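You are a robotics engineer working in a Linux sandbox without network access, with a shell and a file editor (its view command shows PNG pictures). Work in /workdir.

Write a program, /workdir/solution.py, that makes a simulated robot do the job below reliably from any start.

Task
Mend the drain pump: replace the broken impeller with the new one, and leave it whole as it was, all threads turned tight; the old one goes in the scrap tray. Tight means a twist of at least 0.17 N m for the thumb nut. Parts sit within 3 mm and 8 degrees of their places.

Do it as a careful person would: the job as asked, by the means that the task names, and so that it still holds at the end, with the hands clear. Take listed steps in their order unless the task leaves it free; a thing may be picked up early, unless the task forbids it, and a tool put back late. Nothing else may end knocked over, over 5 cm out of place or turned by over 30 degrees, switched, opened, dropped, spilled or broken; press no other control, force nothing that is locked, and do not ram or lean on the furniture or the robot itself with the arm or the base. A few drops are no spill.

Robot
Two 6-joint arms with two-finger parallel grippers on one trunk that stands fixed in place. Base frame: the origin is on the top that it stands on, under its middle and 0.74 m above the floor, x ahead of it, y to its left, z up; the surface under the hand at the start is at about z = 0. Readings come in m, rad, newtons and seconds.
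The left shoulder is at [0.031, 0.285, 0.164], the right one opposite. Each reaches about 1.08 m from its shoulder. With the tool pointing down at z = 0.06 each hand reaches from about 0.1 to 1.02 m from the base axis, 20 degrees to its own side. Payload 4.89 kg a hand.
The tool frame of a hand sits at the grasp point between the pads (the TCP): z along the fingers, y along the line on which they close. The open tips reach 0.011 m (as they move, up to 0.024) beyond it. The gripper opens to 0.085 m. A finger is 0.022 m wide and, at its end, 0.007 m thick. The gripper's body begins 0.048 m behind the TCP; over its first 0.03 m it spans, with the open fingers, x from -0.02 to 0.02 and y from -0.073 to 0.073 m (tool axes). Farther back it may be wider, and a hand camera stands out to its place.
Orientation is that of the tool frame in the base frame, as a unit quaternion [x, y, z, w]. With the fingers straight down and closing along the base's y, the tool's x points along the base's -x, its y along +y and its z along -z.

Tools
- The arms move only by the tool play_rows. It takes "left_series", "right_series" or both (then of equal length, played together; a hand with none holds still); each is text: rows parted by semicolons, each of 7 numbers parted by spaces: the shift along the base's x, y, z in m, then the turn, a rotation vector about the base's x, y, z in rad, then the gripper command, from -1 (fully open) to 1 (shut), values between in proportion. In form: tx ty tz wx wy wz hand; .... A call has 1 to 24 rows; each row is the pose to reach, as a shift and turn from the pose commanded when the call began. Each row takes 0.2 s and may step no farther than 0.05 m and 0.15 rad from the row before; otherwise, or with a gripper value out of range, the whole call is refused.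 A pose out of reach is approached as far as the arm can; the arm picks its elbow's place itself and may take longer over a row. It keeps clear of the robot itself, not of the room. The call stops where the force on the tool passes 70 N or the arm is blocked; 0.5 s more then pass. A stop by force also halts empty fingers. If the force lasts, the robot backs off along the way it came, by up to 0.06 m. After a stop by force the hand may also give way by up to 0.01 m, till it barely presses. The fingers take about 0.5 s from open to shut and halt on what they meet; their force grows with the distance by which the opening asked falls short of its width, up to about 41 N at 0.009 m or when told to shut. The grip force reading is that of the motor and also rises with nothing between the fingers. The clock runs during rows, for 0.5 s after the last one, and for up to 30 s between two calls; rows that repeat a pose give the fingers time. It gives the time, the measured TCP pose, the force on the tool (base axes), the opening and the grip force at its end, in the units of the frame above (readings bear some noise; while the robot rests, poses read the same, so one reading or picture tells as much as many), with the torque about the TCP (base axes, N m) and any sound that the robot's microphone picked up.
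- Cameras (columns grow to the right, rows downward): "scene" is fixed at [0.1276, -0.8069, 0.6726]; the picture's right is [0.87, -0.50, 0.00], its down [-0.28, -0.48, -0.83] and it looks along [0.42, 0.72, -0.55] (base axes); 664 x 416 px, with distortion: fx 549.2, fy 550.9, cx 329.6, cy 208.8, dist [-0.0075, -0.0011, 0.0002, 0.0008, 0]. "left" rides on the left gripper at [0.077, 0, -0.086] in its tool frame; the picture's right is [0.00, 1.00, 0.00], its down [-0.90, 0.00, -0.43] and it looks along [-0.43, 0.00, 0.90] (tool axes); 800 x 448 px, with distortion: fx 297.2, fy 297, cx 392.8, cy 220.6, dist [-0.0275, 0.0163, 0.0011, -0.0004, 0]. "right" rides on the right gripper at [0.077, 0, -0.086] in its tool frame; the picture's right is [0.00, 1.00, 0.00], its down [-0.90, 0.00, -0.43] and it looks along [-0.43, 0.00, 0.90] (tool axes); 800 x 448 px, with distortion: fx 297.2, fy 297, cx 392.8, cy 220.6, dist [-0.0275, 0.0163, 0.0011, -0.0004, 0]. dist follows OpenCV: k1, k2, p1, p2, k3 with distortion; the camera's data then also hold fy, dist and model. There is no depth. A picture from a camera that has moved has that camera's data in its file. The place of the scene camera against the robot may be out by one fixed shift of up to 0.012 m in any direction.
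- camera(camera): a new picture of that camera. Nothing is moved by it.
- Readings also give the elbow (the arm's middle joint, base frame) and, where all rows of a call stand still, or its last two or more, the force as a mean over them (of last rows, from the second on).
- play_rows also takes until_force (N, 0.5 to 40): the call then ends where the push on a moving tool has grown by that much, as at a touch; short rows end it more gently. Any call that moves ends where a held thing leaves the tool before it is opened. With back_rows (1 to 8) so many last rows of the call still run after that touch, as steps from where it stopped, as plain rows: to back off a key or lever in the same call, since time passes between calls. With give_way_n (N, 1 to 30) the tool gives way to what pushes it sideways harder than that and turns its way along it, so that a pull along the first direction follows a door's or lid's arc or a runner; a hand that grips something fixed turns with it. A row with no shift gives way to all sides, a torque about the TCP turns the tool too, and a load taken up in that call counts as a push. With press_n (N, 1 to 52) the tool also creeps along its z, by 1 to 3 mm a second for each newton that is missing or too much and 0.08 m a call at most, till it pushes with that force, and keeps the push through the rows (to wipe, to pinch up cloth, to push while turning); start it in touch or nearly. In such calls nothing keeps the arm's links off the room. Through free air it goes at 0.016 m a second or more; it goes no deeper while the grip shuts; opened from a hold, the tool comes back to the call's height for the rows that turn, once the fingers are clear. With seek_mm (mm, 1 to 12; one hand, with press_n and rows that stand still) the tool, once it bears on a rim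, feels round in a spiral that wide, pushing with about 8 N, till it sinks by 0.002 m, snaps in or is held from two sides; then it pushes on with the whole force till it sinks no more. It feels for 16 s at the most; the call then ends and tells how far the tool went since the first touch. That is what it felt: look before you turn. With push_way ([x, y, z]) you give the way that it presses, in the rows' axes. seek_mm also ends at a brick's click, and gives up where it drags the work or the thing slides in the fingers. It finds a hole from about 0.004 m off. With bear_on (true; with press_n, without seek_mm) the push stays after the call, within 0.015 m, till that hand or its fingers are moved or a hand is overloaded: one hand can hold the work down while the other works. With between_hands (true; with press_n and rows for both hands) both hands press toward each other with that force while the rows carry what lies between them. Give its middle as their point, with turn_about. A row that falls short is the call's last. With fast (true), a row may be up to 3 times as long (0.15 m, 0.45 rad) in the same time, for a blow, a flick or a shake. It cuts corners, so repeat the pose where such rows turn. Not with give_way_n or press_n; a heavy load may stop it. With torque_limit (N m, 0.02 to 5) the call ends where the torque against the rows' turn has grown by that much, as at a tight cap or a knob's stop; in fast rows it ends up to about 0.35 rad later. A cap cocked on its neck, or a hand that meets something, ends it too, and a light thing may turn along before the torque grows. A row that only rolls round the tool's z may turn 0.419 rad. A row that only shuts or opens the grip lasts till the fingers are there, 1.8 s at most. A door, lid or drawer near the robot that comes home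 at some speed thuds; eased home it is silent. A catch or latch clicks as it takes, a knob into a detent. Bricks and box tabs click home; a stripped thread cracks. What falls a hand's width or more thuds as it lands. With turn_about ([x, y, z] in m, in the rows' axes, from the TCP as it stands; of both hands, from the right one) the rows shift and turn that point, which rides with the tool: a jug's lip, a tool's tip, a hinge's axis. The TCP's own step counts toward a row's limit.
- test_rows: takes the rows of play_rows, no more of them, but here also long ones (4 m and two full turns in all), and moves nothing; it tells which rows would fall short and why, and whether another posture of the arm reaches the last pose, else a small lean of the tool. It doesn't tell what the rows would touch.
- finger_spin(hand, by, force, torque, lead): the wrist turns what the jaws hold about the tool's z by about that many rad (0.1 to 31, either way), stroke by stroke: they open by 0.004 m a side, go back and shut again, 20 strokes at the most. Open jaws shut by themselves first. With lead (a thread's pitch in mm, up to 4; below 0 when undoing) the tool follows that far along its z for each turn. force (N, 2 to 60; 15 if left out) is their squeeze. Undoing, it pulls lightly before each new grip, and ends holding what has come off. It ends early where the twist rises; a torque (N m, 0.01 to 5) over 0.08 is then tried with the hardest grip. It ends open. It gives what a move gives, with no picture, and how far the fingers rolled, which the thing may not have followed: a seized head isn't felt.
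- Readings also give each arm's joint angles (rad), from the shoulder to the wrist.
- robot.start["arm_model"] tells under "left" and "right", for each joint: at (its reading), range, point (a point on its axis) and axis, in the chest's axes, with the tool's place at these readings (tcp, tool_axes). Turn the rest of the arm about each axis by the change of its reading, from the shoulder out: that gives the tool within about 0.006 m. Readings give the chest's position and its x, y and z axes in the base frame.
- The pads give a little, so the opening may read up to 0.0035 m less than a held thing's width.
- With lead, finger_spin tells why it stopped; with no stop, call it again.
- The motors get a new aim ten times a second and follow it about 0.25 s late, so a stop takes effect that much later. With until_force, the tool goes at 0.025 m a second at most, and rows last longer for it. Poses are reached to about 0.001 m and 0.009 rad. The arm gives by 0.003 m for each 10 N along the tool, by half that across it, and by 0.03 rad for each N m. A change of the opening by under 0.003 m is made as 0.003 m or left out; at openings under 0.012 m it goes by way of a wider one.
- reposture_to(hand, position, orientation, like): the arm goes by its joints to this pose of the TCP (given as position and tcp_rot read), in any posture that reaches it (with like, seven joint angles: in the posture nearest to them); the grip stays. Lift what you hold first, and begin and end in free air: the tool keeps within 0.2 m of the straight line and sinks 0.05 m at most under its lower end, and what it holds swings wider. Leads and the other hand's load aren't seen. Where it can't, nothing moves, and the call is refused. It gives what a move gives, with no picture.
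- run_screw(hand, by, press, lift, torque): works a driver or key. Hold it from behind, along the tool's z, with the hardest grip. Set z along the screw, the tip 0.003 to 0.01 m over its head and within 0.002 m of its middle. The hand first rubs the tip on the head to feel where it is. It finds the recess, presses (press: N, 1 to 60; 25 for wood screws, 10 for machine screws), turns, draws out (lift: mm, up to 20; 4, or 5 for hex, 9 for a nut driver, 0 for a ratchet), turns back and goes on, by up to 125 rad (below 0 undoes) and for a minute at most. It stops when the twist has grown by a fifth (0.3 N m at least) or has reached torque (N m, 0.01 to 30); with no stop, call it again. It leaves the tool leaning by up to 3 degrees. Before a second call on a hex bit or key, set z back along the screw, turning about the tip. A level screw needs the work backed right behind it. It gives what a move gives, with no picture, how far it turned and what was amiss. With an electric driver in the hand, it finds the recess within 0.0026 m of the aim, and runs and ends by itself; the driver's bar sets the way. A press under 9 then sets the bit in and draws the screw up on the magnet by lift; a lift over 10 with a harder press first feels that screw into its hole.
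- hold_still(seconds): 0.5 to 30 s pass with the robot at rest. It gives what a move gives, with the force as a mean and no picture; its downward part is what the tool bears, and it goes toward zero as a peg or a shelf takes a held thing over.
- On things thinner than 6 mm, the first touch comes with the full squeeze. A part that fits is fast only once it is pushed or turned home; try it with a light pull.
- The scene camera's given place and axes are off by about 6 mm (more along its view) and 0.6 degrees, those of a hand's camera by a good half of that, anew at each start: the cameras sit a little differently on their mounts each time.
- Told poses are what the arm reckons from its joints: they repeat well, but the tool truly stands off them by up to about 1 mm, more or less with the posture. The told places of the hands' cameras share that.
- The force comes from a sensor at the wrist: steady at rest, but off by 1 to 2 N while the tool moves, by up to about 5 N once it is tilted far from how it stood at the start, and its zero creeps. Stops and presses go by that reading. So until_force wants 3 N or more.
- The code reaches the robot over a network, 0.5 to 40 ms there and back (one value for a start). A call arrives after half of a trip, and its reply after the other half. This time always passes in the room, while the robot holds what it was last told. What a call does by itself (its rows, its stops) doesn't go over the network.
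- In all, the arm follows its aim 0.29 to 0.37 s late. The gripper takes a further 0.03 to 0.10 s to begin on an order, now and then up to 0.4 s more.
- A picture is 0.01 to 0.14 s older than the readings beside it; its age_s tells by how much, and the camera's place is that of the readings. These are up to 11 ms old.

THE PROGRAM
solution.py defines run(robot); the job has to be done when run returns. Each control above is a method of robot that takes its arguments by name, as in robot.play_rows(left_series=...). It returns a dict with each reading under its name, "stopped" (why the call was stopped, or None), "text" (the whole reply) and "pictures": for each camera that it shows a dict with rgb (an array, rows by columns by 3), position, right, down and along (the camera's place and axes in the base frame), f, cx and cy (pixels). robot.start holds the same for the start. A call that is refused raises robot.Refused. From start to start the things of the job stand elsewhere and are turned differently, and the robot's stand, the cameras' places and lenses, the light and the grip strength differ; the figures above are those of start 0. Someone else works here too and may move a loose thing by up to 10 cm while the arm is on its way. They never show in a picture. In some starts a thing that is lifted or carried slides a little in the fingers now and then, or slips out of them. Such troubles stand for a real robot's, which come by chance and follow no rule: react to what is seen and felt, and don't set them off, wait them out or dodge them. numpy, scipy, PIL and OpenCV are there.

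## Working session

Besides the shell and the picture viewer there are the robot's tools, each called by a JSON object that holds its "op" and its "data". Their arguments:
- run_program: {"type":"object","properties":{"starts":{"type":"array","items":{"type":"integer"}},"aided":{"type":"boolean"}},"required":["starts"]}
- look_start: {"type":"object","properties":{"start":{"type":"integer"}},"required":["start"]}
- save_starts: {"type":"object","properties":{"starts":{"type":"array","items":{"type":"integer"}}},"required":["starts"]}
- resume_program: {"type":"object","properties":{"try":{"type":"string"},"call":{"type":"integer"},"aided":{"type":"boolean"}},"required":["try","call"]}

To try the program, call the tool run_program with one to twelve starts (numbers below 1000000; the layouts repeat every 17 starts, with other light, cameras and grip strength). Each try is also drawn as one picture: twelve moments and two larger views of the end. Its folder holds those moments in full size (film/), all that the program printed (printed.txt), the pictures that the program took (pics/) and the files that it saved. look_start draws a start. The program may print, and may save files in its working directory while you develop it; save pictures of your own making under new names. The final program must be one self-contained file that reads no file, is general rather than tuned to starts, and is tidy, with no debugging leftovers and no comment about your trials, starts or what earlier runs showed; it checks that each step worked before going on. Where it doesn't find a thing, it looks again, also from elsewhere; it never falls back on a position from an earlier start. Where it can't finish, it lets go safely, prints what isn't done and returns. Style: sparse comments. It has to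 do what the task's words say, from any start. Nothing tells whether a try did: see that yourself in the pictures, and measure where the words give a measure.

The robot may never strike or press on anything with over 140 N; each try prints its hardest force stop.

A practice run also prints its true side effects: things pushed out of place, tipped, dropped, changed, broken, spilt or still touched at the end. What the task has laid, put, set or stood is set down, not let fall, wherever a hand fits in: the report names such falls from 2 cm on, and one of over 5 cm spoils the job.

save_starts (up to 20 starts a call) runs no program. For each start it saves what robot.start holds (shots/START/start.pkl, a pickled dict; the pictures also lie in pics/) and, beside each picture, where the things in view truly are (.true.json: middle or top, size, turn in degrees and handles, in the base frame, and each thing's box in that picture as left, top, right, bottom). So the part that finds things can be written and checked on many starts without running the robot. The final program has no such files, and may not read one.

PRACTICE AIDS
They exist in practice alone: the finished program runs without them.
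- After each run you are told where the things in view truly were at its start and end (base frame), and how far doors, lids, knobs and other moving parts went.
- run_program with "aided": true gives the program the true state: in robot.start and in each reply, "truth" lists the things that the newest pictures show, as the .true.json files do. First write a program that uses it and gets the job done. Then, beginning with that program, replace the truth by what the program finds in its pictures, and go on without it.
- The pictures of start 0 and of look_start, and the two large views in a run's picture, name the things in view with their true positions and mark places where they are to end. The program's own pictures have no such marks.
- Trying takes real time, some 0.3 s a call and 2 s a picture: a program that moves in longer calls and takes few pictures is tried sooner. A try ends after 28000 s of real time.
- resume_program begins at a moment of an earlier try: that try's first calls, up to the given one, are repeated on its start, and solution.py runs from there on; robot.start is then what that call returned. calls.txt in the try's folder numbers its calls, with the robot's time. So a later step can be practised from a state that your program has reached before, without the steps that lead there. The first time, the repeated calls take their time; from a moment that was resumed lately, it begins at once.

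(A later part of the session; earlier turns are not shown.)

```bash
cd /workdir && cat dev/hooks.py dev/ed.py dev/sum.sh dev/show.sh dev/resume.py dev/rv.py; ls runs | tail -20
```

```text
# ======== development hooks
import pickle, functools, traceback
def _f(a, k=1000, n=1): return '[' + ' '.join(f'{v * k:.{n}f}' for v in np.ravel(a)) + ']'
def _p(p): return 'None' if p is None else f'{_f(p.p)} yaw {np.degrees(p.yaw):.1f} tilt {np.degrees(p.tilt):.1f}'
_S = dict(n=0, calls=0, t=0, depth=0)
_print = print
def _log(*a):
    with open('log.txt', 'a') as f: _print(f"[{_S['t']:.0f}s c{_S['calls']}]" + ' ' * _S['depth'], *a, file=f)
def print(*a): _print(f"[{_S['t']:.0f}s c{_S['calls']}]", *a); _log('!!', *a)
_play = Hand.play
def play(self, steps, **o):
    r = _play(self, steps, **o); _S['calls'] += 1; _S['t'] = self.reply['time_s']
    std = ('time_s', 'left_', 'right_', 'chest', 'text', 'pictures', 'truth', 'stopped', 'right joints', 'left joints')
    extra = {k: v for k, v in self.reply.items() if not k.startswith(std)}
    m = self.measured()
    _log(f"~{self.side[0]} n={len(steps)} {o or ''} to {_f(steps[-1][0][:3])} {_f(steps[-1][0][3:], 57.3)} err {_f((m - steps[-1][0])[:3])} {_f((m - steps[-1][0])[3:], 57.3)} F{_f(self.read('ft_force'), 1)} Mz {self.read('moment')[2]} gap {self.gap * 1000:.1f}", '' if r else 'NOT ' + str(self.reply['stopped'])[:110], extra or '')
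    return r
Hand.play = play
def look(self):
    r = self.robot.camera(camera='right'); pic = r['pictures']['right']; _S['n'] += 1; _S['calls'] += 1
    v = View(pic, self.hand.tool, self.hand.gap, self.mount)
    d = dict(pic={k: x for k, x in pic.items() if k != 'rgb'}, p=self.hand.read('position'), q=self.hand.read('tcp_rot'), gap=self.hand.gap, truth=r.get('truth'), mount=(self.mount.p, self.mount.R),
             pump=self.pump and (self.pump.p, self.pump.R), held=self.held and (self.held.name, self.held.in_hand.p, self.held.in_hand.R), parts={p.name: (p.pose.p, p.pose.R, p.seated, p.lost, p.over_seat) for p in self.parts if p.pose is not None}, mat=self.mat_tint,
             helper=(self.helper.tool.p, self.helper.tool.R, self.helper.gap))
    pickle.dump(d, open(f"v{_S['n']:03d}.pkl", 'wb')); cv2.imwrite(f"v{_S['n']:03d}.png", pic['rgb'][..., ::-1])
    T = [f"{t['name']} {_f(t['centre'], n=0)} {t.get('yaw')}/{t.get('tilt')}" for t in r.get('truth') or [] if 'centre' in t and t['name'] not in ('pump leaflet', 'teal t-shirt')]
    if self.held:
        for t in r.get('truth') or []:
            if t['name'].split()[-1] == self.held.name.split()[-1] and 'centre' in t and np.linalg.norm(np.array(t['centre']) - v.tool.p) < 0.07:
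                _log('HELD', t['name'], _f(v.tool.inverse()(t['centre'])), 'tilt', t['tilt'], 'yaw', t['yaw'])
    for t in r.get('truth') or []:
        if 'centre' in t and t['name'] in ('new impeller', 'scrap tray', 'pump motor', 'clamp plate', 'pump housing'):
            was = _S.setdefault('was', {}).get(t['name']); h = self.held and t['name'].split()[-1] == self.held.name.split()[-1]
            if was and not h and not was[1] and np.linalg.norm(np.array(t['centre']) - was[0]) > 0.006: _log('MOVED', t['name'], was[0], '->', t['centre'], t['yaw'], t['tilt'])
            _S['was'][t['name']] = (t['centre'], h)
    _log(f"LOOK v{_S['n']:03d}", *(['| T:', '; '.join(T)] if T else []))
    return v
Bench.look = look
_support = support
def support(*a, **k):
    r = _support(*a, **k); _S.setdefault('sup', []).append(round(float(r), 2)); return r
def _trace(cls, name, quiet=False):
    f = getattr(cls, name)
    def g(self, *a, **k):
        part = next((x for x in a if isinstance(x, Part)), self.held if name == 'follow_slide' else None)
        if not quiet: _log('>', name, part.name if part else '')
        _S['depth'] += 1; _S['sup'] = []
        try: r = f(self, *a, **k)
        finally: _S['depth'] -= 1
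        if quiet:
            s = f"= {name} {part.name if part else ''} -> {r if isinstance(r, (bool, np.bool_, float)) else ''} sup {_S['sup'] if len(_S['sup']) < 12 else sorted(_S['sup'])[::-1][:8]} "
            if name == 'plan_grip': s += f'{_f(r[:3])} {_f(r[3:], 57.3)} in part {_f(part.pose.inverse()(r[:3]))} w {part.pinch.width}'
            elif name in ('measure_pump', 'fit_mount'): s += _p(self.pump) + ' ' + ' '.join(f"{p.name[:7]}{_f((self.pump.inverse() @ p.pose).p - p.seat.p)}{np.degrees(p.pose.yaw):.1f}" for p in self.standing() if p.seated and name != 'fit_mount')
            elif name in ('hold', 'follow_slide'): s += f"in hand {_f(part.in_hand.p)} {_f(Rotation.from_matrix(part.in_hand.R @ DOWN).as_rotvec(), 57.3)}"
            elif part: s += _p(part.pose) + (' SEATED' if part.seated else '')
            _log(s)
        return r
    setattr(cls, name, g)
for _n in ('grasp', 'park', 'scrap', 'insert', 'unscrew', 'fit_nut', 'tighten', 'pull_impeller', 'search', 'calibrate', 'set_down', 'lift', 'fit_impeller', 'inspect', 'find_pump', 'carry', 'pull_against_helper'):
    _trace(Job, _n)
for _n in ('spot', 'measure_pump', 'sits', 'hold', 'follow_slide', 'hunt', 'plan_grip', 'fit_mount'):
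    _trace(Job, _n, True)
def sub(path, old, new):
    path = '/workdir/' + path
    s = open(path).read(); assert s.count(old) == 1, (path, old, s.count(old)); open(path, 'w').write(s.replace(old, new))
def cut(path, start, end, new):
    path = '/workdir/' + path
    s = open(path).read(); a = s.index(start); b = s.index(end, a) if end else len(s); open(path, 'w').write(s[:a] + new + s[b:])
A, B, C, D, E, F, G, H = 'src/a_head.py src/b_shapes.py src/c_vision.py src/d_hand.py src/e_parts.py src/f_bench.py src/g_handling.py src/h_job.py'.split()
K = 'dev/hooks.py'
#!/bin/bash
# sum.sh 018: troubles of every run of a batch
for d in /workdir/runs/$1_start*; do echo "== $(basename $d)"; /workdir/dev/show.sh $(basename $d) | grep -E "MOVED|!!|left the tool|seek_mm|-> False" | grep -vE "follow_slide|~l " | sed 's/ to \[.*NOT/ NOT/' | cut -c1-${2:-170} | head -${3:-12}; done
#!/bin/bash
# show.sh rundir [from to]: condensed log
f=/workdir/runs/$1/log.txt; [ -f $f ] || f=/workdir/runs/$1/printed.txt
awk -v a=${2:-0} -v b=${3:-9999} '{c=$2; gsub(/[c\]]/,"",c); if (c+0>=a && c+0<=b) print}' $f | sed 's/ *{"[a-z]* joints allow[^}]*}//; s/, "[a-z]* joints allow[^}]*}/}/; s/ | T:.*//; s/stopped in row \([0-9]*\) ([a-z]* hand): /r\1 /; s/the force on the tool changed.*/force/'
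# resume.py RUN VIEW body.py : solution.py that restores the job's state from a saved view and runs body(job)
import sys, pickle, subprocess, numpy as np
run, view, body = sys.argv[1:4]
subprocess.run(['/workdir/build.sh'], stdout=subprocess.DEVNULL)
d = pickle.load(open(f'/workdir/runs/{run}/v{int(view):03d}.pkl', 'rb'))
L = lambda t: [x.tolist() if isinstance(x, np.ndarray) else x if isinstance(x, str) else float(x) if isinstance(x, float) else bool(x) for x in t]
state = dict(mount=L(d['mount']), pump=L(d['pump']), held=d['held'] and L(d['held']), parts={k: L(v) for k, v in d['parts'].items()}, mat=d['mat'].tolist())
open('/workdir/solution.py', 'a').write(f'''

_STATE = {state!r}
def restore(robot):
    job = Job(robot); s = _STATE
    job.mount, job.pump, job.mat_tint = Pose(*s['mount']), Pose(*s['pump']), np.array(s['mat'])
    for p in job.parts:
        if p.name in s['parts']:
            t = s['parts'][p.name]; p.pose, p.seated, p.lost, p.over_seat = Pose(*t[:2]), t[2], len(t) > 3 and t[3], t[4] if len(t) > 3 else 0.0
        if s['held'] and s['held'][0] == p.name: job.held, p.in_hand = p, Pose(*s['held'][1:])
    return job
def finish(job, first):
    steps = job.steps()[first:]
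    try:
        while steps:
            steps[0][1](); steps.pop(0)
        print("The pump is mended.")
    except (Stuck, Again) as trouble:
        print(f"Stopped: {{trouble}}. Not done: {{len(steps)}}")
    job.withdraw()
''' + open(body).read())
# helpers to replay saved views with the current sources
import sys, pickle, glob
for f in sorted(glob.glob('/workdir/src/*.py')): exec(compile(open(f).read(), f, 'exec'))
_vt = open('/workdir/dev/vt.py').read(); exec(_vt[_vt.index('def draw'):_vt.index('def six')])
class Fake:
    def __init__(s, d):
        hq = Rotation.from_matrix(d['helper'][1]).as_quat()
        s.start = {'right_position': d['p'], 'right_tcp_rot': d['q'], 'right_finger_gap': d['gap'], 'right_finger_force': 0, 'right_joint angles': [0.6] + [0] * 6,
                   'left_position': d['helper'][0], 'left_tcp_rot': hq, 'left_finger_gap': d['helper'][2], 'left_finger_force': 0, 'left_joint angles': [0] * 7}
def load(f):
    d = pickle.load(open(f, 'rb')); job = Job(Fake(d))
    job.mount, job.mat_tint = Pose(*d['mount']), d['mat']; job.pump = d['pump'] and Pose(*d['pump'])
    for p in job.parts:
        if p.name in d['parts']:
            t = d['parts'][p.name]; p.pose, p.seated, p.lost = Pose(*t[:2]), t[2], len(t) > 3 and t[3]
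            p.over_seat = t[4] if len(t) > 3 else float(p.seated and p in job.nuts) * max(0, (job.pump.inverse() @ p.pose).p[2] - p.seat.p[2])
        if d['held'] and d['held'][0] == p.name: job.held, p.in_hand = p, Pose(*d['held'][1:])
    rgb = cv2.imread(f[:-3] + 'png')[..., ::-1].copy()
    v = View(dict(d['pic'], rgb=rgb), job.hand.tool, d['gap'], job.mount); v.raw, v.d = rgb, d
    return job, v
def F(a, k=1000, n=1): return '[' + ' '.join(f'{x * k:.{n}f}' for x in np.ravel(a)) + ']'
015_start8
016_start0
016_start11
016_start4
016_start5
017_start4
018_start0
018_start1
018_start2
018_start3
018_start4
018_start6
018_start7
018_start8
019_start0
020_start0
021_start0
022_start8
023_start4
023_start8
```

{"op": "run_program", "data": {"starts": [1,2,3,6,7,11,13,9], "aided": true}}

```text
start 1: the program ran to its end; ended at 733 s after 419 calls; force stops 0; side effects: none; picture: runs/024_start1/film.png
truly, at the start (base frame, m): pump housing middle [0.376, -0.07, 0.104], turned -90.0 degrees; clamp plate middle [0.394, -0.07, 0.111], turned -90.0 degrees; new impeller middle [0.329, 0.071, 0.022], turned 134.0 degrees; thumb nut middle [0.394, -0.014, 0.117], turned -90.0 degrees; thumb nut middle [0.394, -0.126, 0.117], turned -90.0 degrees; scrap tray top [0.434, -0.29, 0.013], turned -90.0 degrees; scrap tray middle [0.434, -0.29, 0.022], turned -90.0 degrees; pump leaflet middle [0.633, -0.083, 0.133], turned -91.0 degrees; pump motor middle [0.391, -0.07, 0.066], turned -90.0 degrees
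truly, at the end (base frame, m): pump housing middle [0.375, -0.068, 0.104], turned -90.0 degrees; clamp plate middle [0.393, -0.069, 0.111], turned -90.0 degrees; new impeller middle [0.394, -0.069, 0.086], turned -90.0 degrees; thumb nut middle [0.394, -0.013, 0.117], turned 75.0 degrees; thumb nut middle [0.393, -0.125, 0.117], turned 129.0 degrees; broken impeller middle [0.431, -0.289, 0.026], turned 180.0 degrees; scrap tray top [0.434, -0.289, 0.013], turned -90.0 degrees; pump motor middle [0.391, -0.069, 0.066], turned -90.0 degrees; pump board middle [0.364, -0.069, 0.009], turned -90.0 degrees; pump leaflet middle [0.633, -0.083, 0.133], turned -91.0 degrees; scrap tray middle [0.434, -0.289, 0.022], turned -90.0 degrees
[731s c418] The pump is mended.

start 2: the program ran to its end; ended at 761 s after 444 calls; force stops 0; side effects: none; picture: runs/024_start2/film.png
truly, at the start (base frame, m): pump housing middle [0.376, -0.07, 0.104], turned -90.0 degrees; clamp plate middle [0.394, -0.07, 0.111], turned -90.0 degrees; new impeller middle [0.407, 0.197, 0.022], turned 55.0 degrees; thumb nut middle [0.394, -0.014, 0.117], turned -90.0 degrees; thumb nut middle [0.394, -0.126, 0.117], turned -90.0 degrees; scrap tray top [0.396, -0.216, 0.013], turned 173.0 degrees; pump leaflet middle [0.632, -0.101, 0.133], turned -89.0 degrees; pump motor middle [0.391, -0.07, 0.066], turned -90.0 degrees; pump board middle [0.364, -0.07, 0.009], turned -90.0 degrees; scrap tray middle [0.396, -0.216, 0.022], turned 173.0 degrees
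truly, at the end (base frame, m): pump housing middle [0.377, -0.067, 0.104], turned -89.0 degrees; clamp plate middle [0.394, -0.067, 0.111], turned -90.0 degrees; new impeller middle [0.395, -0.068, 0.086], turned -90.0 degrees; thumb nut middle [0.395, -0.012, 0.117], turned 83.0 degrees; thumb nut middle [0.395, -0.124, 0.117], turned 90.0 degrees; broken impeller middle [0.395, -0.216, 0.026], turned -90.0 degrees; scrap tray top [0.396, -0.215, 0.013], turned 173.0 degrees; pump motor middle [0.392, -0.068, 0.066], turned -90.0 degrees; pump board middle [0.364, -0.069, 0.009], turned -90.0 degrees; pump leaflet middle [0.632, -0.101, 0.133], turned -89.0 degrees; scrap tray middle [0.396, -0.215, 0.022], turned 173.0 degrees
[760s c443] The pump is mended.

start 3: the program ran to its end; ended at 780 s after 462 calls; force stops 0; side effects: none; picture: runs/024_start3/film.png
truly, at the start (base frame, m): pump housing middle [0.376, -0.07, 0.104], turned -90.0 degrees; clamp plate middle [0.394, -0.07, 0.111], turned -90.0 degrees; new impeller middle [0.429, 0.169, 0.022], turned -90.0 degrees; thumb nut middle [0.394, -0.014, 0.117], turned -90.0 degrees; thumb nut middle [0.394, -0.126, 0.117], turned -90.0 degrees; scrap tray top [0.434, -0.29, 0.013], turned -90.0 degrees; pump leaflet middle [0.632, -0.07, 0.133], turned -90.0 degrees; pump motor middle [0.391, -0.07, 0.066], turned -90.0 degrees; scrap tray middle [0.434, -0.29, 0.022], turned -90.0 degrees; pump board middle [0.364, -0.07, 0.009], turned -90.0 degrees
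truly, at the end (base frame, m): pump housing middle [0.377, -0.072, 0.104], turned -91.0 degrees; clamp plate middle [0.394, -0.072, 0.111], turned -91.0 degrees; new impeller middle [0.395, -0.071, 0.086], turned 180.0 degrees; thumb nut middle [0.395, -0.015, 0.117], turned 56.0 degrees; thumb nut middle [0.394, -0.127, 0.117], turned 68.0 degrees; broken impeller middle [0.433, -0.291, 0.026], turned 180.0 degrees; scrap tray top [0.434, -0.291, 0.013], turned -90.0 degrees; pump motor middle [0.392, -0.071, 0.066], turned -91.0 degrees; pump board middle [0.365, -0.071, 0.009], turned -90.0 degrees; pump leaflet middle [0.632, -0.07, 0.133], turned -90.0 degrees; scrap tray middle [0.434, -0.291, 0.022], turned -90.0 degrees
[778s c461] The pump is mended.

start 6: the program ran to its end; ended at 772 s after 451 calls; force stops 0; side effects: none; picture: runs/024_start6/film.png
truly, at the start (base frame, m): pump housing middle [0.376, -0.07, 0.104], turned -90.0 degrees; clamp plate middle [0.394, -0.07, 0.111], turned -90.0 degrees; new impeller middle [0.399, 0.085, 0.022], turned 137.0 degrees; thumb nut middle [0.394, -0.014, 0.117], turned -90.0 degrees; thumb nut middle [0.394, -0.126, 0.117], turned -90.0 degrees; scrap tray top [0.434, -0.29, 0.013], turned -90.0 degrees; pump leaflet middle [0.627, -0.053, 0.133], turned -90.0 degrees; scrap tray middle [0.434, -0.29, 0.022], turned -90.0 degrees; pump motor middle [0.391, -0.07, 0.066], turned -90.0 degrees; pump board middle [0.364, -0.07, 0.009], turned -90.0 degrees
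truly, at the end (base frame, m): pump housing middle [0.375, -0.067, 0.104], turned -89.0 degrees; clamp plate middle [0.393, -0.067, 0.111], turned -90.0 degrees; new impeller middle [0.394, -0.068, 0.086], turned 0.0 degrees; thumb nut middle [0.394, -0.012, 0.117], turned 76.0 degrees; thumb nut middle [0.394, -0.124, 0.117], turned 101.0 degrees; broken impeller middle [0.431, -0.288, 0.026], turned 180.0 degrees; scrap tray top [0.434, -0.288, 0.013], turned -90.0 degrees; pump motor middle [0.391, -0.068, 0.066], turned -90.0 degrees; pump board middle [0.364, -0.068, 0.009], turned -90.0 degrees; pump leaflet middle [0.627, -0.053, 0.133], turned -90.0 degrees; scrap tray middle [0.434, -0.288, 0.022], turned -90.0 degrees
[770s c450] The pump is mended.

start 7: the program ran to its end; ended at 782 s after 441 calls; force stops 0; side effects: none; picture: runs/024_start7/film.png
truly, at the start (base frame, m): pump housing middle [0.376, -0.07, 0.104], turned -90.0 degrees; clamp plate middle [0.394, -0.07, 0.111], turned -90.0 degrees; new impeller middle [0.375, 0.071, 0.022], turned -106.0 degrees; thumb nut middle [0.394, -0.014, 0.117], turned -90.0 degrees; thumb nut middle [0.394, -0.126, 0.117], turned -90.0 degrees; scrap tray top [0.434, -0.29, 0.013], turned -90.0 degrees; scrap tray middle [0.434, -0.29, 0.022], turned -90.0 degrees; pump leaflet middle [0.634, -0.068, 0.133], turned -90.0 degrees; pump motor middle [0.391, -0.07, 0.066], turned -90.0 degrees; pump board middle [0.364, -0.07, 0.009], turned -90.0 degrees
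truly, at the end (base frame, m): pump housing middle [0.377, -0.066, 0.104], turned -89.0 degrees; clamp plate middle [0.395, -0.067, 0.111], turned -90.0 degrees; new impeller middle [0.395, -0.067, 0.086], turned -1.0 degrees; thumb nut middle [0.395, -0.011, 0.117], turned 90.0 degrees; thumb nut middle [0.395, -0.123, 0.117], turned 98.0 degrees; broken impeller middle [0.432, -0.287, 0.026], turned -180.0 degrees; scrap tray top [0.435, -0.288, 0.013], turned -90.0 degrees; pump motor middle [0.392, -0.067, 0.066], turned -90.0 degrees; pump board middle [0.365, -0.068, 0.009], turned -90.0 degrees; pump leaflet middle [0.634, -0.068, 0.133], turned -90.0 degrees; scrap tray middle [0.435, -0.288, 0.022], turned -90.0 degrees
[780s c440] The pump is mended.

start 11: the program ran to its end; ended at 716 s after 430 calls; force stops 0; side effects: none; picture: runs/024_start11/film.png
truly, at the start (base frame, m): pump housing middle [0.376, -0.17, 0.104], turned -90.0 degrees; clamp plate middle [0.394, -0.17, 0.111], turned -90.0 degrees; new impeller middle [0.373, 0.037, 0.022], turned 28.0 degrees; thumb nut middle [0.394, -0.114, 0.117], turned -90.0 degrees; thumb nut middle [0.394, -0.226, 0.117], turned -90.0 degrees; broken impeller middle [0.394, -0.17, 0.086], turned -90.0 degrees; scrap tray top [0.434, -0.39, 0.013], turned -90.0 degrees; scrap tray middle [0.434, -0.39, 0.022], turned -90.0 degrees; pump leaflet middle [0.632, -0.17, 0.133], turned -90.0 degrees; pump motor middle [0.391, -0.17, 0.066], turned -90.0 degrees; pump board middle [0.364, -0.17, 0.009], turned -90.0 degrees; teal t-shirt middle [0.194, -0.687, 0.032], its own corners (two of the hem, then the upper outer ends) [[0.199, -0.766, 0.001], [0.191, -0.694, 0.001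], [0.293, -0.638, 0.001], [0.118, -0.742, 0.001]], the middle of its top edge [0.217, -0.603, 0.005], 21% lying open
truly, at the end (base frame, m): pump housing middle [0.378, -0.167, 0.104], turned -89.0 degrees; clamp plate middle [0.395, -0.167, 0.111], turned -90.0 degrees; new impeller middle [0.395, -0.168, 0.086], turned -90.0 degrees; thumb nut middle [0.395, -0.112, 0.117], turned 123.0 degrees; thumb nut middle [0.395, -0.224, 0.117], turned 84.0 degrees; broken impeller middle [0.431, -0.389, 0.026], turned -180.0 degrees; scrap tray top [0.435, -0.389, 0.013], turned -90.0 degrees; pump motor middle [0.392, -0.168, 0.066], turned -90.0 degrees; pump board middle [0.365, -0.169, 0.009], turned -90.0 degrees; pump leaflet middle [0.632, -0.17, 0.133], turned -90.0 degrees; scrap tray middle [0.435, -0.389, 0.022], turned -90.0 degrees
[714s c429] The pump is mended.

start 13: the program ran to its end; ended at 760 s after 442 calls; force stops 0; side effects: none; picture: runs/024_start13/film.png
truly, at the start (base frame, m): pump housing middle [0.376, -0.12, 0.104], turned -90.0 degrees; clamp plate middle [0.394, -0.12, 0.111], turned -90.0 degrees; new impeller middle [0.361, 0.019, 0.022], turned -136.0 degrees; thumb nut middle [0.394, -0.064, 0.117], turned -90.0 degrees; thumb nut middle [0.394, -0.176, 0.117], turned -90.0 degrees; scrap tray top [0.434, -0.34, 0.013], turned -90.0 degrees; scrap tray middle [0.434, -0.34, 0.022], turned -90.0 degrees; pump leaflet middle [0.632, -0.12, 0.133], turned -90.0 degrees; pump motor middle [0.391, -0.12, 0.066], turned -90.0 degrees; pump board middle [0.364, -0.12, 0.009], turned -90.0 degrees; teal t-shirt middle [0.195, -0.637, 0.032], its own corners (two of the hem, then the upper outer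 ends) [[0.199, -0.716, 0.001], [0.191, -0.644, 0.001], [0.293, -0.588, 0.001], [0.118, -0.692, 0.001]], the middle of its top edge [0.217, -0.553, 0.005], 21% lying open
truly, at the end (base frame, m): pump housing middle [0.376, -0.121, 0.104], turned -90.0 degrees; clamp plate middle [0.393, -0.121, 0.111], turned -90.0 degrees; new impeller middle [0.394, -0.121, 0.086], turned -90.0 degrees; thumb nut middle [0.394, -0.065, 0.117], turned 67.0 degrees; thumb nut middle [0.393, -0.177, 0.117], turned 77.0 degrees; broken impeller middle [0.431, -0.34, 0.026], turned 180.0 degrees; scrap tray top [0.434, -0.34, 0.013], turned -90.0 degrees; pump motor middle [0.391, -0.121, 0.066], turned -90.0 degrees; pump board middle [0.364, -0.12, 0.009], turned -90.0 degrees; pump leaflet middle [0.632, -0.12, 0.133], turned -90.0 degrees; scrap tray middle [0.434, -0.34, 0.022], turned -90.0 degrees
[759s c441] The pump is mended.

start 9: the program ran to its end; ended at 785 s after 446 calls; force stops 0; side effects: none; picture: runs/024_start9/film.png
truly, at the start (base frame, m): pump housing middle [0.376, -0.07, 0.104], turned -90.0 degrees; clamp plate middle [0.394, -0.07, 0.111], turned -90.0 degrees; new impeller middle [0.39, 0.193, 0.022], turned -53.0 degrees; thumb nut middle [0.394, -0.014, 0.117], turned -90.0 degrees; thumb nut middle [0.394, -0.126, 0.117], turned -90.0 degrees; scrap tray top [0.434, -0.29, 0.013], turned -90.0 degrees; pump leaflet middle [0.626, -0.063, 0.133], turned -90.0 degrees; scrap tray middle [0.434, -0.29, 0.022], turned -90.0 degrees; pump motor middle [0.391, -0.07, 0.066], turned -90.0 degrees; pump board middle [0.364, -0.07, 0.009], turned -90.0 degrees
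truly, at the end (base frame, m): pump housing middle [0.376, -0.067, 0.104], turned -90.0 degrees; clamp plate middle [0.393, -0.067, 0.111], turned -90.0 degrees; new impeller middle [0.394, -0.068, 0.086], turned -180.0 degrees; thumb nut middle [0.395, -0.012, 0.117], turned 87.0 degrees; thumb nut middle [0.394, -0.124, 0.117], turned 109.0 degrees; broken impeller middle [0.431, -0.288, 0.026], turned 180.0 degrees; scrap tray top [0.434, -0.289, 0.013], turned -90.0 degrees; pump motor middle [0.391, -0.068, 0.066], turned -90.0 degrees; pump board middle [0.364, -0.069, 0.009], turned -90.0 degrees; pump leaflet middle [0.626, -0.063, 0.133], turned -90.0 degrees; scrap tray middle [0.434, -0.289, 0.022], turned -90.0 degrees
[783s c445] The pump is mended.
```

```bash
cd /workdir && dev/sum.sh 024 170 14
```

```text
== 024_start1
[731s c418] !! The pump is mended.
== 024_start11
[353s c188]   ~r n=6 {'press_n': 10, 'seek_mm': 3} NOT r6 it sank and bears again, or is held from two sides; the commanded pose is now t {'the right tool went since the 
[714s c429] !! The pump is mended.
== 024_start13
[759s c441] !! The pump is mended.
== 024_start2
[760s c443] !! The pump is mended.
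== 024_start3
[357s c189]   ~r n=6 {'press_n': 10, 'seek_mm': 3} NOT r6 it sank and bears again, or is held from two sides; the commanded pose is now t {'the right tool went since the 
[446s c250]   ~r n=6 {'press_n': 10, 'seek_mm': 3} NOT r6 it sank and bears again, or is held from two sides; the commanded pose is now t {'the right tool went since the 
[778s c461] !! The pump is mended.
== 024_start6
[770s c450] !! The pump is mended.
== 024_start7
[780s c440] !! The pump is mended.
== 024_start9
[783s c445] !! The pump is mended.
```

View /workdir/runs/024_start7/film.png

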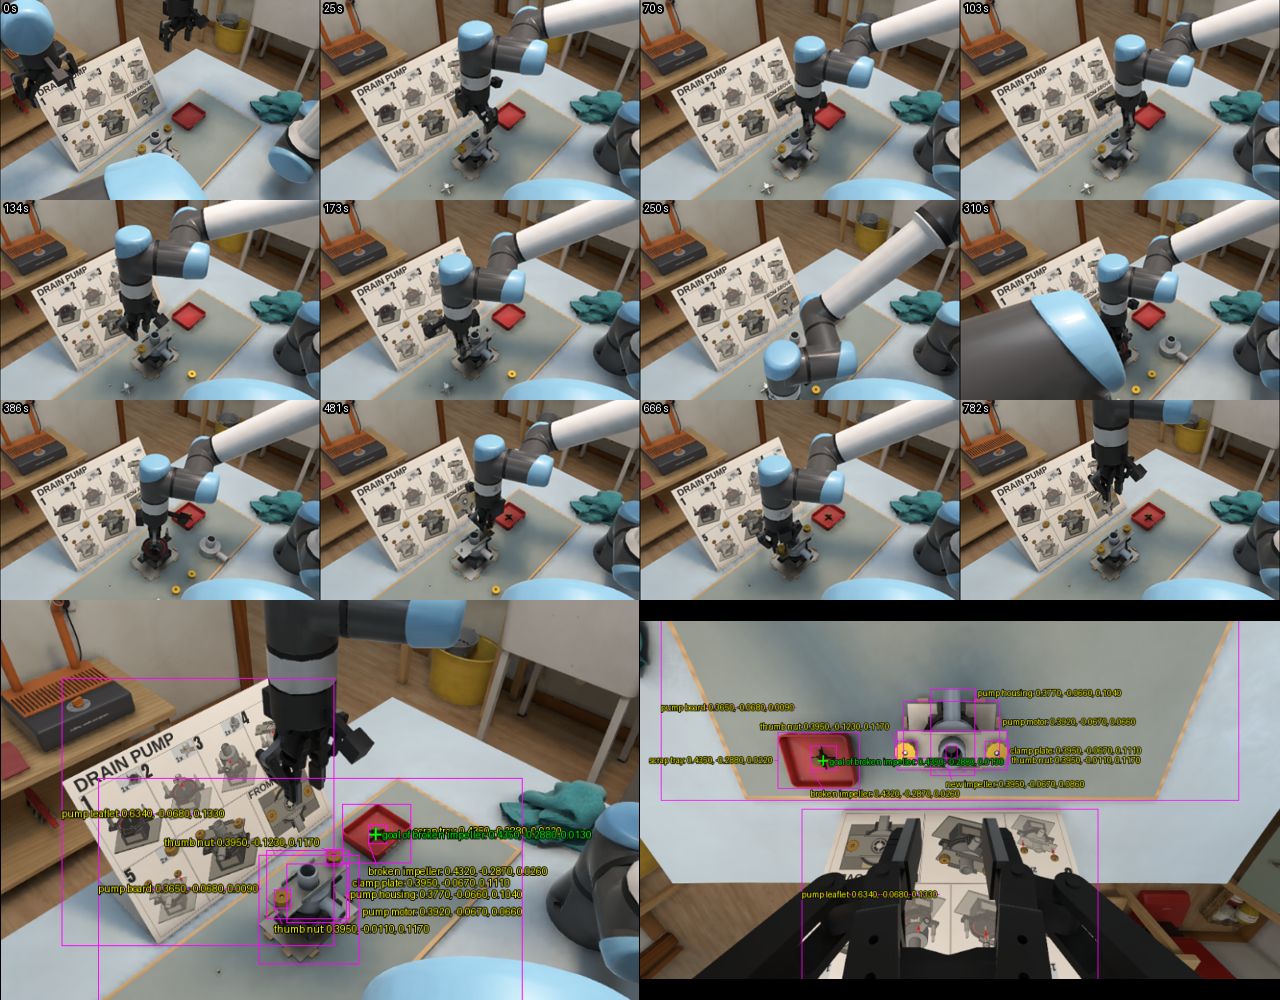

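```bash
cd /workdir && for s in 1 2 3 6 7 9 11 13; do echo "== $s"; dev/show.sh 024_start$s | grep -E "= spot" | awk '{$1="";$2="";print}' | sed 's/-> True sup.*\] \[/ [/; s/ tilt.*//' | awk '{n=$3" "$4; x=$0; sub(/.*\[/,"",x); split(x,a," "); if (n in X && (a[1]-X[n])^2+(a[2]-Y[n])^2>25) print "JUMP", n, X[n],Y[n],"->",a[1],a[2]; X[n]=a[1];Y[n]=a[2]}'; done; dev/show.sh 024_start1 330 420 | cut -c1-190 | grep -E "tighten|Mz" | awk '/tighten/{print prev; print} {prev=prev2; prev2=$0}' | head -30
```

```text
== 1
== 2
== 3
== 6
== 7
== 9
== 11
== 13
[652s c356]  ~r n=1  to [393.1 -12.8 135.6] [0.0 0.0 3.3] err [0.1 -0.2 0.4] [0.0 0.3 0.5] F[-0.2 0.1 -3.0] Mz 0.14 gap 24.4  
[654s c357] > tighten right thumb nut
[684s c386]  ~r n=1  to [393.1 -124.0 136.1] [0.0 0.0 53.5] err [0.2 -0.8 -0.5] [0.1 0.2 0.4] F[0.0 0.4 0.1] Mz 0.18 gap 24.8  
[687s c387] > tighten left thumb nut
[702s c398]  ~r n=1  to [393.4 -12.5 136.1] [0.0 0.0 180.4] err [0.0 -0.5 0.1] [0.0 0.0 0.2] F[0.1 -0.1 0.2] Mz 0.28 gap 24.1  
[702s c399] > tighten right thumb nut
```

```bash
cd /workdir && dev/show.sh 024_start1 336 420 | cut -c1-200 | sed 's/ to \[.*err/ err/' | head -120
```

```text
[634s c336]  ~r n=1  err [0.3 -0.0 0.2] [-0.1 0.3 0.3] F[-0.3 0.2 0.6] Mz 0.03 gap 24.4  
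[635s c337]  ~r n=1  err [0.2 -0.1 0.2] [0.0 0.3 0.4] F[-0.5 0.0 0.1] Mz 0.03 gap 24.4  
[636s c338]  ~r n=1  err [0.2 -0.1 0.3] [0.0 0.3 0.4] F[-0.3 -0.3 0.0] Mz 0.03 gap 24.4  
[636s c339]  ~r n=1  err [0.2 -0.1 0.2] [0.0 0.3 0.3] F[-0.1 -0.1 0.5] Mz 0.03 gap 24.4  
[637s c340]  ~r n=1  err [0.2 -0.1 0.2] [-0.0 0.3 0.5] F[-0.4 0.1 0.2] Mz 0.02 gap 24.4  
[638s c341]  ~r n=1  err [0.1 -0.1 0.2] [-0.1 0.3 0.3] F[0.1 0.2 0.4] Mz 0.05 gap 24.4  
[639s c342]  ~r n=1  err [0.1 -0.1 0.2] [-0.2 0.3 0.4] F[-0.4 0.2 0.2] Mz 0.05 gap 24.4  
[640s c343]  ~r n=1  err [0.0 -0.1 0.2] [-0.2 0.3 0.2] F[-0.3 0.1 0.5] Mz 0.06 gap 24.4  
[641s c344]  ~r n=1  err [0.0 -0.1 0.2] [-0.2 0.3 0.4] F[-0.3 0.0 0.5] Mz 0.05 gap 24.4  
[642s c345]  ~r n=1  err [0.0 -0.1 0.2] [-0.3 0.4 0.2] F[-0.3 0.5 0.0] Mz 0.05 gap 24.4  
[643s c346]  ~r n=1  err [0.0 -0.1 0.3] [-0.2 0.3 0.2] F[-0.3 0.1 0.1] Mz 0.01 gap 24.4  
[644s c347]  ~r n=1  err [-0.1 -0.2 0.3] [-0.2 0.4 0.5] F[0.2 0.2 -2.9] Mz 0.06 gap 24.4  
[645s c348]  ~r n=1  err [0.0 -0.2 0.3] [-0.1 0.3 0.4] F[-0.6 0.5 -1.2] Mz 0.09 gap 24.4  
[646s c349]  ~r n=1  err [0.0 -0.2 0.3] [-0.1 0.3 0.4] F[0.2 -0.2 -3.0] Mz 0.07 gap 24.4  
[647s c350]  ~r n=1  err [0.0 -0.1 0.2] [-0.2 0.3 0.3] F[-0.3 0.5 -0.7] Mz 0.06 gap 24.4  
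[648s c351]  ~r n=1  err [0.0 -0.1 0.4] [-0.1 0.2 0.6] F[0.1 0.4 -2.8] Mz 0.07 gap 24.4  
[648s c352]  ~r n=1  err [0.0 -0.2 0.4] [-0.1 0.2 0.5] F[0.1 0.2 -2.8] Mz 0.11 gap 24.4  
[649s c353]  ~r n=1  err [0.0 -0.0 0.2] [-0.1 0.4 0.7] F[0.1 0.2 -2.9] Mz 0.12 gap 24.4  
[650s c354]  ~r n=1  err [0.0 -0.1 0.3] [-0.1 0.4 0.5] F[0.3 0.2 -3.2] Mz 0.12 gap 24.4  
[651s c355]  ~r n=1  err [0.0 -0.1 0.3] [0.0 0.3 0.6] F[0.1 -0.1 -3.2] Mz 0.13 gap 24.4  
[652s c356]  ~r n=1  err [0.1 -0.2 0.4] [0.0 0.3 0.5] F[-0.2 0.1 -3.0] Mz 0.14 gap 24.4  
[654s c357]  ~r n=2  err [0.4 0.1 0.8] [0.0 0.3 0.1] F[-0.1 0.3 0.5] Mz 0.0 gap 34.0  
[654s c357] > tighten right thumb nut
[654s c357]  > grasp right thumb nut
[654s c357]   = plan_grip right thumb nut ->  sup [] [393.1 -124.8 136.1] [0.0 0.0 -0.0] in part [0.0 0.0 27.5] w 0.024800000000000003
[655s c358]   ~r n=3  err [0.4 -0.1 0.7] [0.0 0.3 0.1] F[-0.1 0.1 0.0] Mz -0.01 gap 34.0  
[657s c359]   ~r n=4  err [0.4 -0.1 0.4] [-0.3 0.1 0.2] F[0.2 0.2 0.6] Mz 0.0 gap 34.0  
[657s c360]   LOOK v061
[657s c360]   = measure_pump  -> True sup [0.7] [392.9 -68.2 8.6] yaw 0.0 tilt 0.0 housing[-0.6 0.4 0.1]0.6 clamp p[-0.8 0.1 -0.4]0.1 right t[0.0 0.0 -0.1]0.0 left th[0.0 -0.0 -0.0]0.0 new imp[0.0 0.0
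[657s c360]   = plan_grip right thumb nut ->  sup [] [392.9 -124.2 136.0] [0.0 0.0 0.0] in part [0.0 0.0 27.5] w 0.024800000000000003
[658s c361]   ~r n=3  err [0.2 0.1 1.0] [-0.3 0.1 0.2] F[-0.5 0.0 0.2] Mz 0.01 gap 34.0  
[658s c362]   LOOK v062
[658s c362]   = measure_pump  -> True sup [0.7] [393.1 -68.0 8.6] yaw -0.0 tilt 0.0 housing[-0.6 0.3 0.0]0.6 clamp p[-0.3 0.4 -0.9]0.6 right t[0.0 0.0 0.3]-0.0 left th[0.0 -0.0 -0.1]-0.0 new imp[0.0 0
[660s c363]   ~r n=2  err [-0.1 -0.4 -0.1] [0.3 0.2 0.2] F[-0.3 0.0 0.3] Mz 0.01 gap 34.0  
[661s c364]   ~r n=5 {'until_force': 6} err [0.1 -0.4 -0.6] [0.3 0.2 0.2] F[-0.4 0.4 0.5] Mz 0.0 gap 34.0  
[662s c365]   ~r n=2  err [0.2 -0.8 -0.4] [0.3 0.1 0.2] F[-0.1 -2.5 0.8] Mz 0.03 gap 24.4  
[666s c366]  ~r n=13  err [0.2 -0.8 -0.5] [0.1 -0.1 0.1] F[-0.2 -0.3 0.7] Mz 0.0 gap 24.8  
[667s c367]  ~r n=1  err [0.2 -0.7 -0.5] [0.1 0.0 0.4] F[-1.1 -0.7 0.2] Mz 0.05 gap 24.8  
[668s c368]  ~r n=1  err [0.2 -0.7 -0.5] [0.1 0.0 0.2] F[-0.5 0.2 0.1] Mz 0.06 gap 24.8  
[669s c369]  ~r n=1  err [0.2 -0.8 -0.5] [0.3 -0.0 0.1] F[0.1 0.2 0.3] Mz 0.06 gap 24.8  
[670s c370]  ~r n=1  err [0.2 -0.8 -0.5] [0.3 -0.0 0.2] F[-0.3 0.1 0.3] Mz 0.08 gap 24.8  
[671s c371]  ~r n=1  err [0.2 -0.8 -0.5] [0.3 0.0 0.3] F[-0.3 0.2 0.3] Mz 0.11 gap 24.8  
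[672s c372]  ~r n=1  err [0.2 -0.8 -0.4] [0.1 0.1 0.1] F[-0.2 0.2 0.3] Mz 0.1 gap 24.8  
[672s c373]  ~r n=1  err [0.2 -0.8 -0.4] [0.2 -0.0 0.1] F[-0.1 0.5 -0.1] Mz 0.11 gap 24.8  
[673s c374]  ~r n=1  err [0.2 -0.8 -0.5] [0.1 0.1 0.2] F[-0.1 0.4 0.2] Mz 0.11 gap 24.8  
[674s c375]  ~r n=1  err [0.2 -0.7 -0.5] [0.2 0.1 0.2] F[-3.0 -2.9 1.3] Mz 0.13 gap 24.8  
[675s c376]  ~r n=1  err [0.2 -0.7 -0.5] [0.2 0.1 0.4] F[-0.9 -0.2 0.3] Mz 0.11 gap 24.8  
[676s c377]  ~r n=1  err [0.2 -0.8 -0.5] [0.2 0.1 0.4] F[-0.5 0.1 0.1] Mz 0.14 gap 24.8  
[677s c378]  ~r n=1  err [0.2 -0.8 -0.5] [0.2 0.1 0.2] F[-0.1 0.2 0.0] Mz 0.14 gap 24.8  
[678s c379]  ~r n=1  err [0.2 -0.8 -0.4] [0.1 0.1 0.4] F[0.2 0.3 0.1] Mz 0.16 gap 24.8  
[678s c380]  ~r n=1  err [0.2 -0.7 -0.4] [0.1 0.1 0.2] F[-2.6 -2.8 1.0] Mz 0.12 gap 24.8  
[679s c381]  ~r n=1  err [0.2 -0.7 -0.5] [0.1 0.2 0.2] F[-0.4 0.2 0.4] Mz 0.15 gap 24.8  
[680s c382]  ~r n=1  err [0.2 -0.7 -0.5] [0.1 0.2 0.4] F[-0.5 -0.1 0.5] Mz 0.13 gap 24.8  
[681s c383]  ~r n=1  err [0.2 -0.7 -0.5] [0.1 0.2 0.5] F[-0.1 0.3 0.4] Mz 0.15 gap 24.8  
[683s c384]  ~r n=1  err [0.2 -0.8 -0.5] [0.1 0.1 0.4] F[0.1 0.3 0.1] Mz 0.12 gap 24.8  
[684s c385]  ~r n=1  err [0.2 -0.8 -0.5] [0.1 0.1 0.2] F[-0.6 0.4 0.1] Mz 0.16 gap 24.8  
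[684s c386]  ~r n=1  err [0.2 -0.8 -0.5] [0.1 0.2 0.4] F[0.0 0.4 0.1] Mz 0.18 gap 24.8  
[687s c387]  ~r n=2  err [0.3 -0.7 -0.4] [0.1 0.2 -0.1] F[-0.3 0.3 0.5] Mz 0.0 gap 34.3  
[687s c387] > tighten left thumb nut
[687s c387]  > grasp left thumb nut
[687s c387]   = plan_grip left thumb nut ->  sup [] [393.1 -12.0 136.1] [0.0 0.0 -0.0] in part [0.0 0.0 27.5] w 0.024800000000000003
[688s c388]   ~r n=3  err [0.3 -0.7 -0.2] [0.1 0.1 -0.1] F[-0.4 0.4 -0.6] Mz 0.01 gap 34.3  
[690s c389]   ~r n=8  err [0.4 -0.6 0.1] [0.1 -0.1 0.0] F[-0.1 0.1 -0.1] Mz 0.01 gap 34.3  
[690s c390]   LOOK v063
[690s c390]   = measure_pump  -> True sup [0.7] [393.2 -68.3 8.6] yaw -0.1 tilt 0.0 housing[-0.6 0.3 -0.0]0.5 clamp p[-1.1 0.1 -0.1]-0.4 right t[0.0 0.0 0.2]-0.1 left th[0.0 -0.0 -0.1]-0.1 new imp[0.0
[690s c390]   = plan_grip left thumb nut ->  sup [] [393.4 -12.3 136.0] [0.0 0.0 -0.1] in part [0.0 0.0 27.5] w 0.024800000000000003
[691s c391]   ~r n=2  err [0.1 -0.5 0.2] [0.1 -0.1 0.3] F[-0.1 -0.2 0.2] Mz 0.0 gap 34.3  
[693s c392]   ~r n=3  err [0.0 -0.3 0.3] [0.1 -0.1 0.3] F[-0.3 0.0 0.5] Mz 0.02 gap 34.3  
[693s c393]   LOOK v064
[693s c393]   = measure_pump  -> True sup [0.71] [393.2 -68.5 8.6] yaw -0.2 tilt 0.0 housing[-0.6 0.5 0.0]0.5 clamp p[-1.1 0.2 0.3]-0.2 right t[-0.0 0.0 0.2]-0.2 left th[0.0 -0.0 0.0]-0.2 new imp[0.0 
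[694s c394]   ~r n=2  err [-0.1 -0.3 -0.2] [0.1 -0.1 -0.3] F[-0.3 -0.1 0.3] Mz 0.01 gap 34.3  
[696s c395]   ~r n=5 {'until_force': 6} err [-0.1 -0.3 -0.0] [0.1 -0.1 -0.3] F[-0.2 0.1 0.8] Mz 0.01 gap 34.3  
[697s c396]   ~r n=2  err [0.0 -0.4 0.2] [-0.2 0.2 -0.2] F[0.1 -1.3 1.0] Mz 0.0 gap 24.1  
[701s c397]  ~r n=13  err [0.1 -0.5 0.1] [0.0 0.0 -0.3] F[0.1 -1.9 1.6] Mz 0.0 gap 24.4  
[702s c398]  ~r n=1  err [0.0 -0.5 0.1] [0.0 0.0 0.2] F[0.1 -0.1 0.2] Mz 0.28 gap 24.1  
[702s c399]  ~r n=2  err [0.0 -0.5 0.0] [0.0 0.0 -0.3] F[0.0 0.3 0.2] Mz 0.01 gap 34.3  
[702s c399] > tighten right thumb nut
[702s c399]  > grasp right thumb nut
[702s c399]   = plan_grip right thumb nut ->  sup [] [393.0 -124.5 136.1] [0.0 0.0 -0.2] in part [0.0 0.0 27.5] w 0.024800000000000003
[704s c400]   ~r n=3  err [0.3 -0.4 -0.0] [0.0 0.0 -0.3] F[-0.3 0.4 -0.7] Mz 0.0 gap 34.3  
[709s c401]   ~r n=21  err [-0.1 -0.5 -0.2] [0.1 -0.0 -0.1] F[-0.7 0.7 0.0] Mz 0.01 gap 34.3  
[710s c402]   ~r n=4  err [0.7 -0.4 -0.5] [0.2 0.0 -0.3] F[0.3 0.8 0.0] Mz 0.0 gap 34.3  
[710s c403]   LOOK v065
[710s c403]   = measure_pump  -> True sup [0.7] [392.9 -68.2 8.6] yaw -0.1 tilt 0.0 housing[-0.8 0.2 0.0]0.3 clamp p[-1.0 -0.1 -0.2]-0.0 right t[0.0 0.0 -0.2]-0.1 left th[0.0 -0.0 -0.1]-0.1 new imp[0.
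[710s c403]   = plan_grip right thumb nut ->  sup [] [392.7 -124.2 135.9] [0.0 0.0 -0.1] in part [0.0 0.0 27.5] w 0.024800000000000003
[712s c404]   ~r n=3  err [0.3 -0.1 0.3] [0.1 0.2 -0.3] F[-0.3 0.1 0.5] Mz 0.01 gap 34.3  
[712s c405]   LOOK v066
[712s c405]   = measure_pump  -> True sup [0.72] [393.2 -68.0 8.6] yaw -0.2 tilt 0.0 housing[-0.7 0.3 0.2]0.3 clamp p[-0.8 0.2 -0.4]-0.1 right t[0.0 0.0 0.2]-0.2 left th[0.0 -0.0 0.1]-0.2 new imp[0.0 
[713s c406]   ~r n=2  err [-0.1 -0.2 -0.5] [0.1 0.2 -0.3] F[0.0 -0.1 0.2] Mz 0.02 gap 34.3  
[714s c407]   ~r n=5 {'until_force': 6} err [0.2 0.0 -1.1] [0.1 0.2 -0.3] F[-0.2 0.5 -0.1] Mz 0.01 gap 34.3  
[716s c408]   ~r n=2  err [0.2 -0.9 -0.6] [-0.3 -0.2 0.3] F[-0.3 -2.5 0.8] Mz 0.0 gap 24.4  
[720s c409]  ~r n=13  err [0.0 -0.9 -0.2] [0.1 -0.3 0.2] F[-0.5 -2.9 0.4] Mz -0.02 gap 24.8  
[720s c410]  ~r n=1  err [0.0 -0.9 -0.1] [0.1 -0.1 0.8] F[-2.2 -2.7 1.1] Mz 0.19 gap 24.8  
[721s c411]  ~r n=1  err [0.0 -0.8 -0.2] [0.1 -0.2 0.7] F[-2.6 -3.3 0.8] Mz 0.2 gap 24.8  
[722s c412]  ~r n=1  err [0.1 -0.8 -0.2] [0.2 -0.1 0.7] F[-2.2 -2.6 0.4] Mz 0.23 gap 24.8  
[724s c413]  ~r n=2  err [0.0 -0.8 -0.2] [0.2 -0.1 0.6] F[-0.1 0.2 0.1] Mz 0.02 gap 34.3  
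[724s c413] > inspect 
[725s c414]  ~r n=3  err [0.0 0.1 0.3] [-0.1 0.1 0.1] F[-0.3 0.3 -0.5] Mz 0.0 gap 34.3  
[728s c415]  ~r n=11  err [-0.2 0.4 -0.5] [-0.1 0.1 0.2] F[-0.2 0.1 0.1] Mz 0.01 gap 34.3  
[728s c416]  LOOK v067
[731s c417]  ~r n=13  err [-0.1 0.4 -0.7] [-0.3 0.1 -0.0] F[-0.2 0.0 0.2] Mz 0.01 gap 34.3  
[731s c418]  LOOK v068
[731s c418]  = measure_pump  -> True sup [0.73] [393.0 -68.4 8.6] yaw -0.2 tilt 0.0 housing[-0.6 0.2 0.1]0.3 clamp p[-1.0 -0.0 -0.1]0.0 right t[0.0 0.0 0.0]-0.2 left th[0.0 -0.0 -0.1]-0.2 new imp[0.0 
[731s c418]  = sits housing -> True sup [0.7] [392.4 -68.2 70.7] yaw 0.3 tilt 0.0 SEATED
[731s c418]  = sits clamp plate -> True sup [0.66] [392.0 -68.4 104.5] yaw 0.0 tilt 0.0 SEATED
[731s c418]  = sits right thumb nut -> True sup [0.79] [392.9 -124.4 108.6] yaw -0.2 tilt 0.0 SEATED
[731s c418]  = sits left thumb nut -> True sup [0.8] [393.2 -12.4 108.5] yaw -0.2 tilt 0.0 SEATED
[731s c418] !! The pump is mended.
[733s c419] ~r n=4  err [-0.4 0.5 -0.3] [-0.1 -0.1 -0.0] F[0.0 0.1 -0.2] Mz 0.01 gap 34.3  
```

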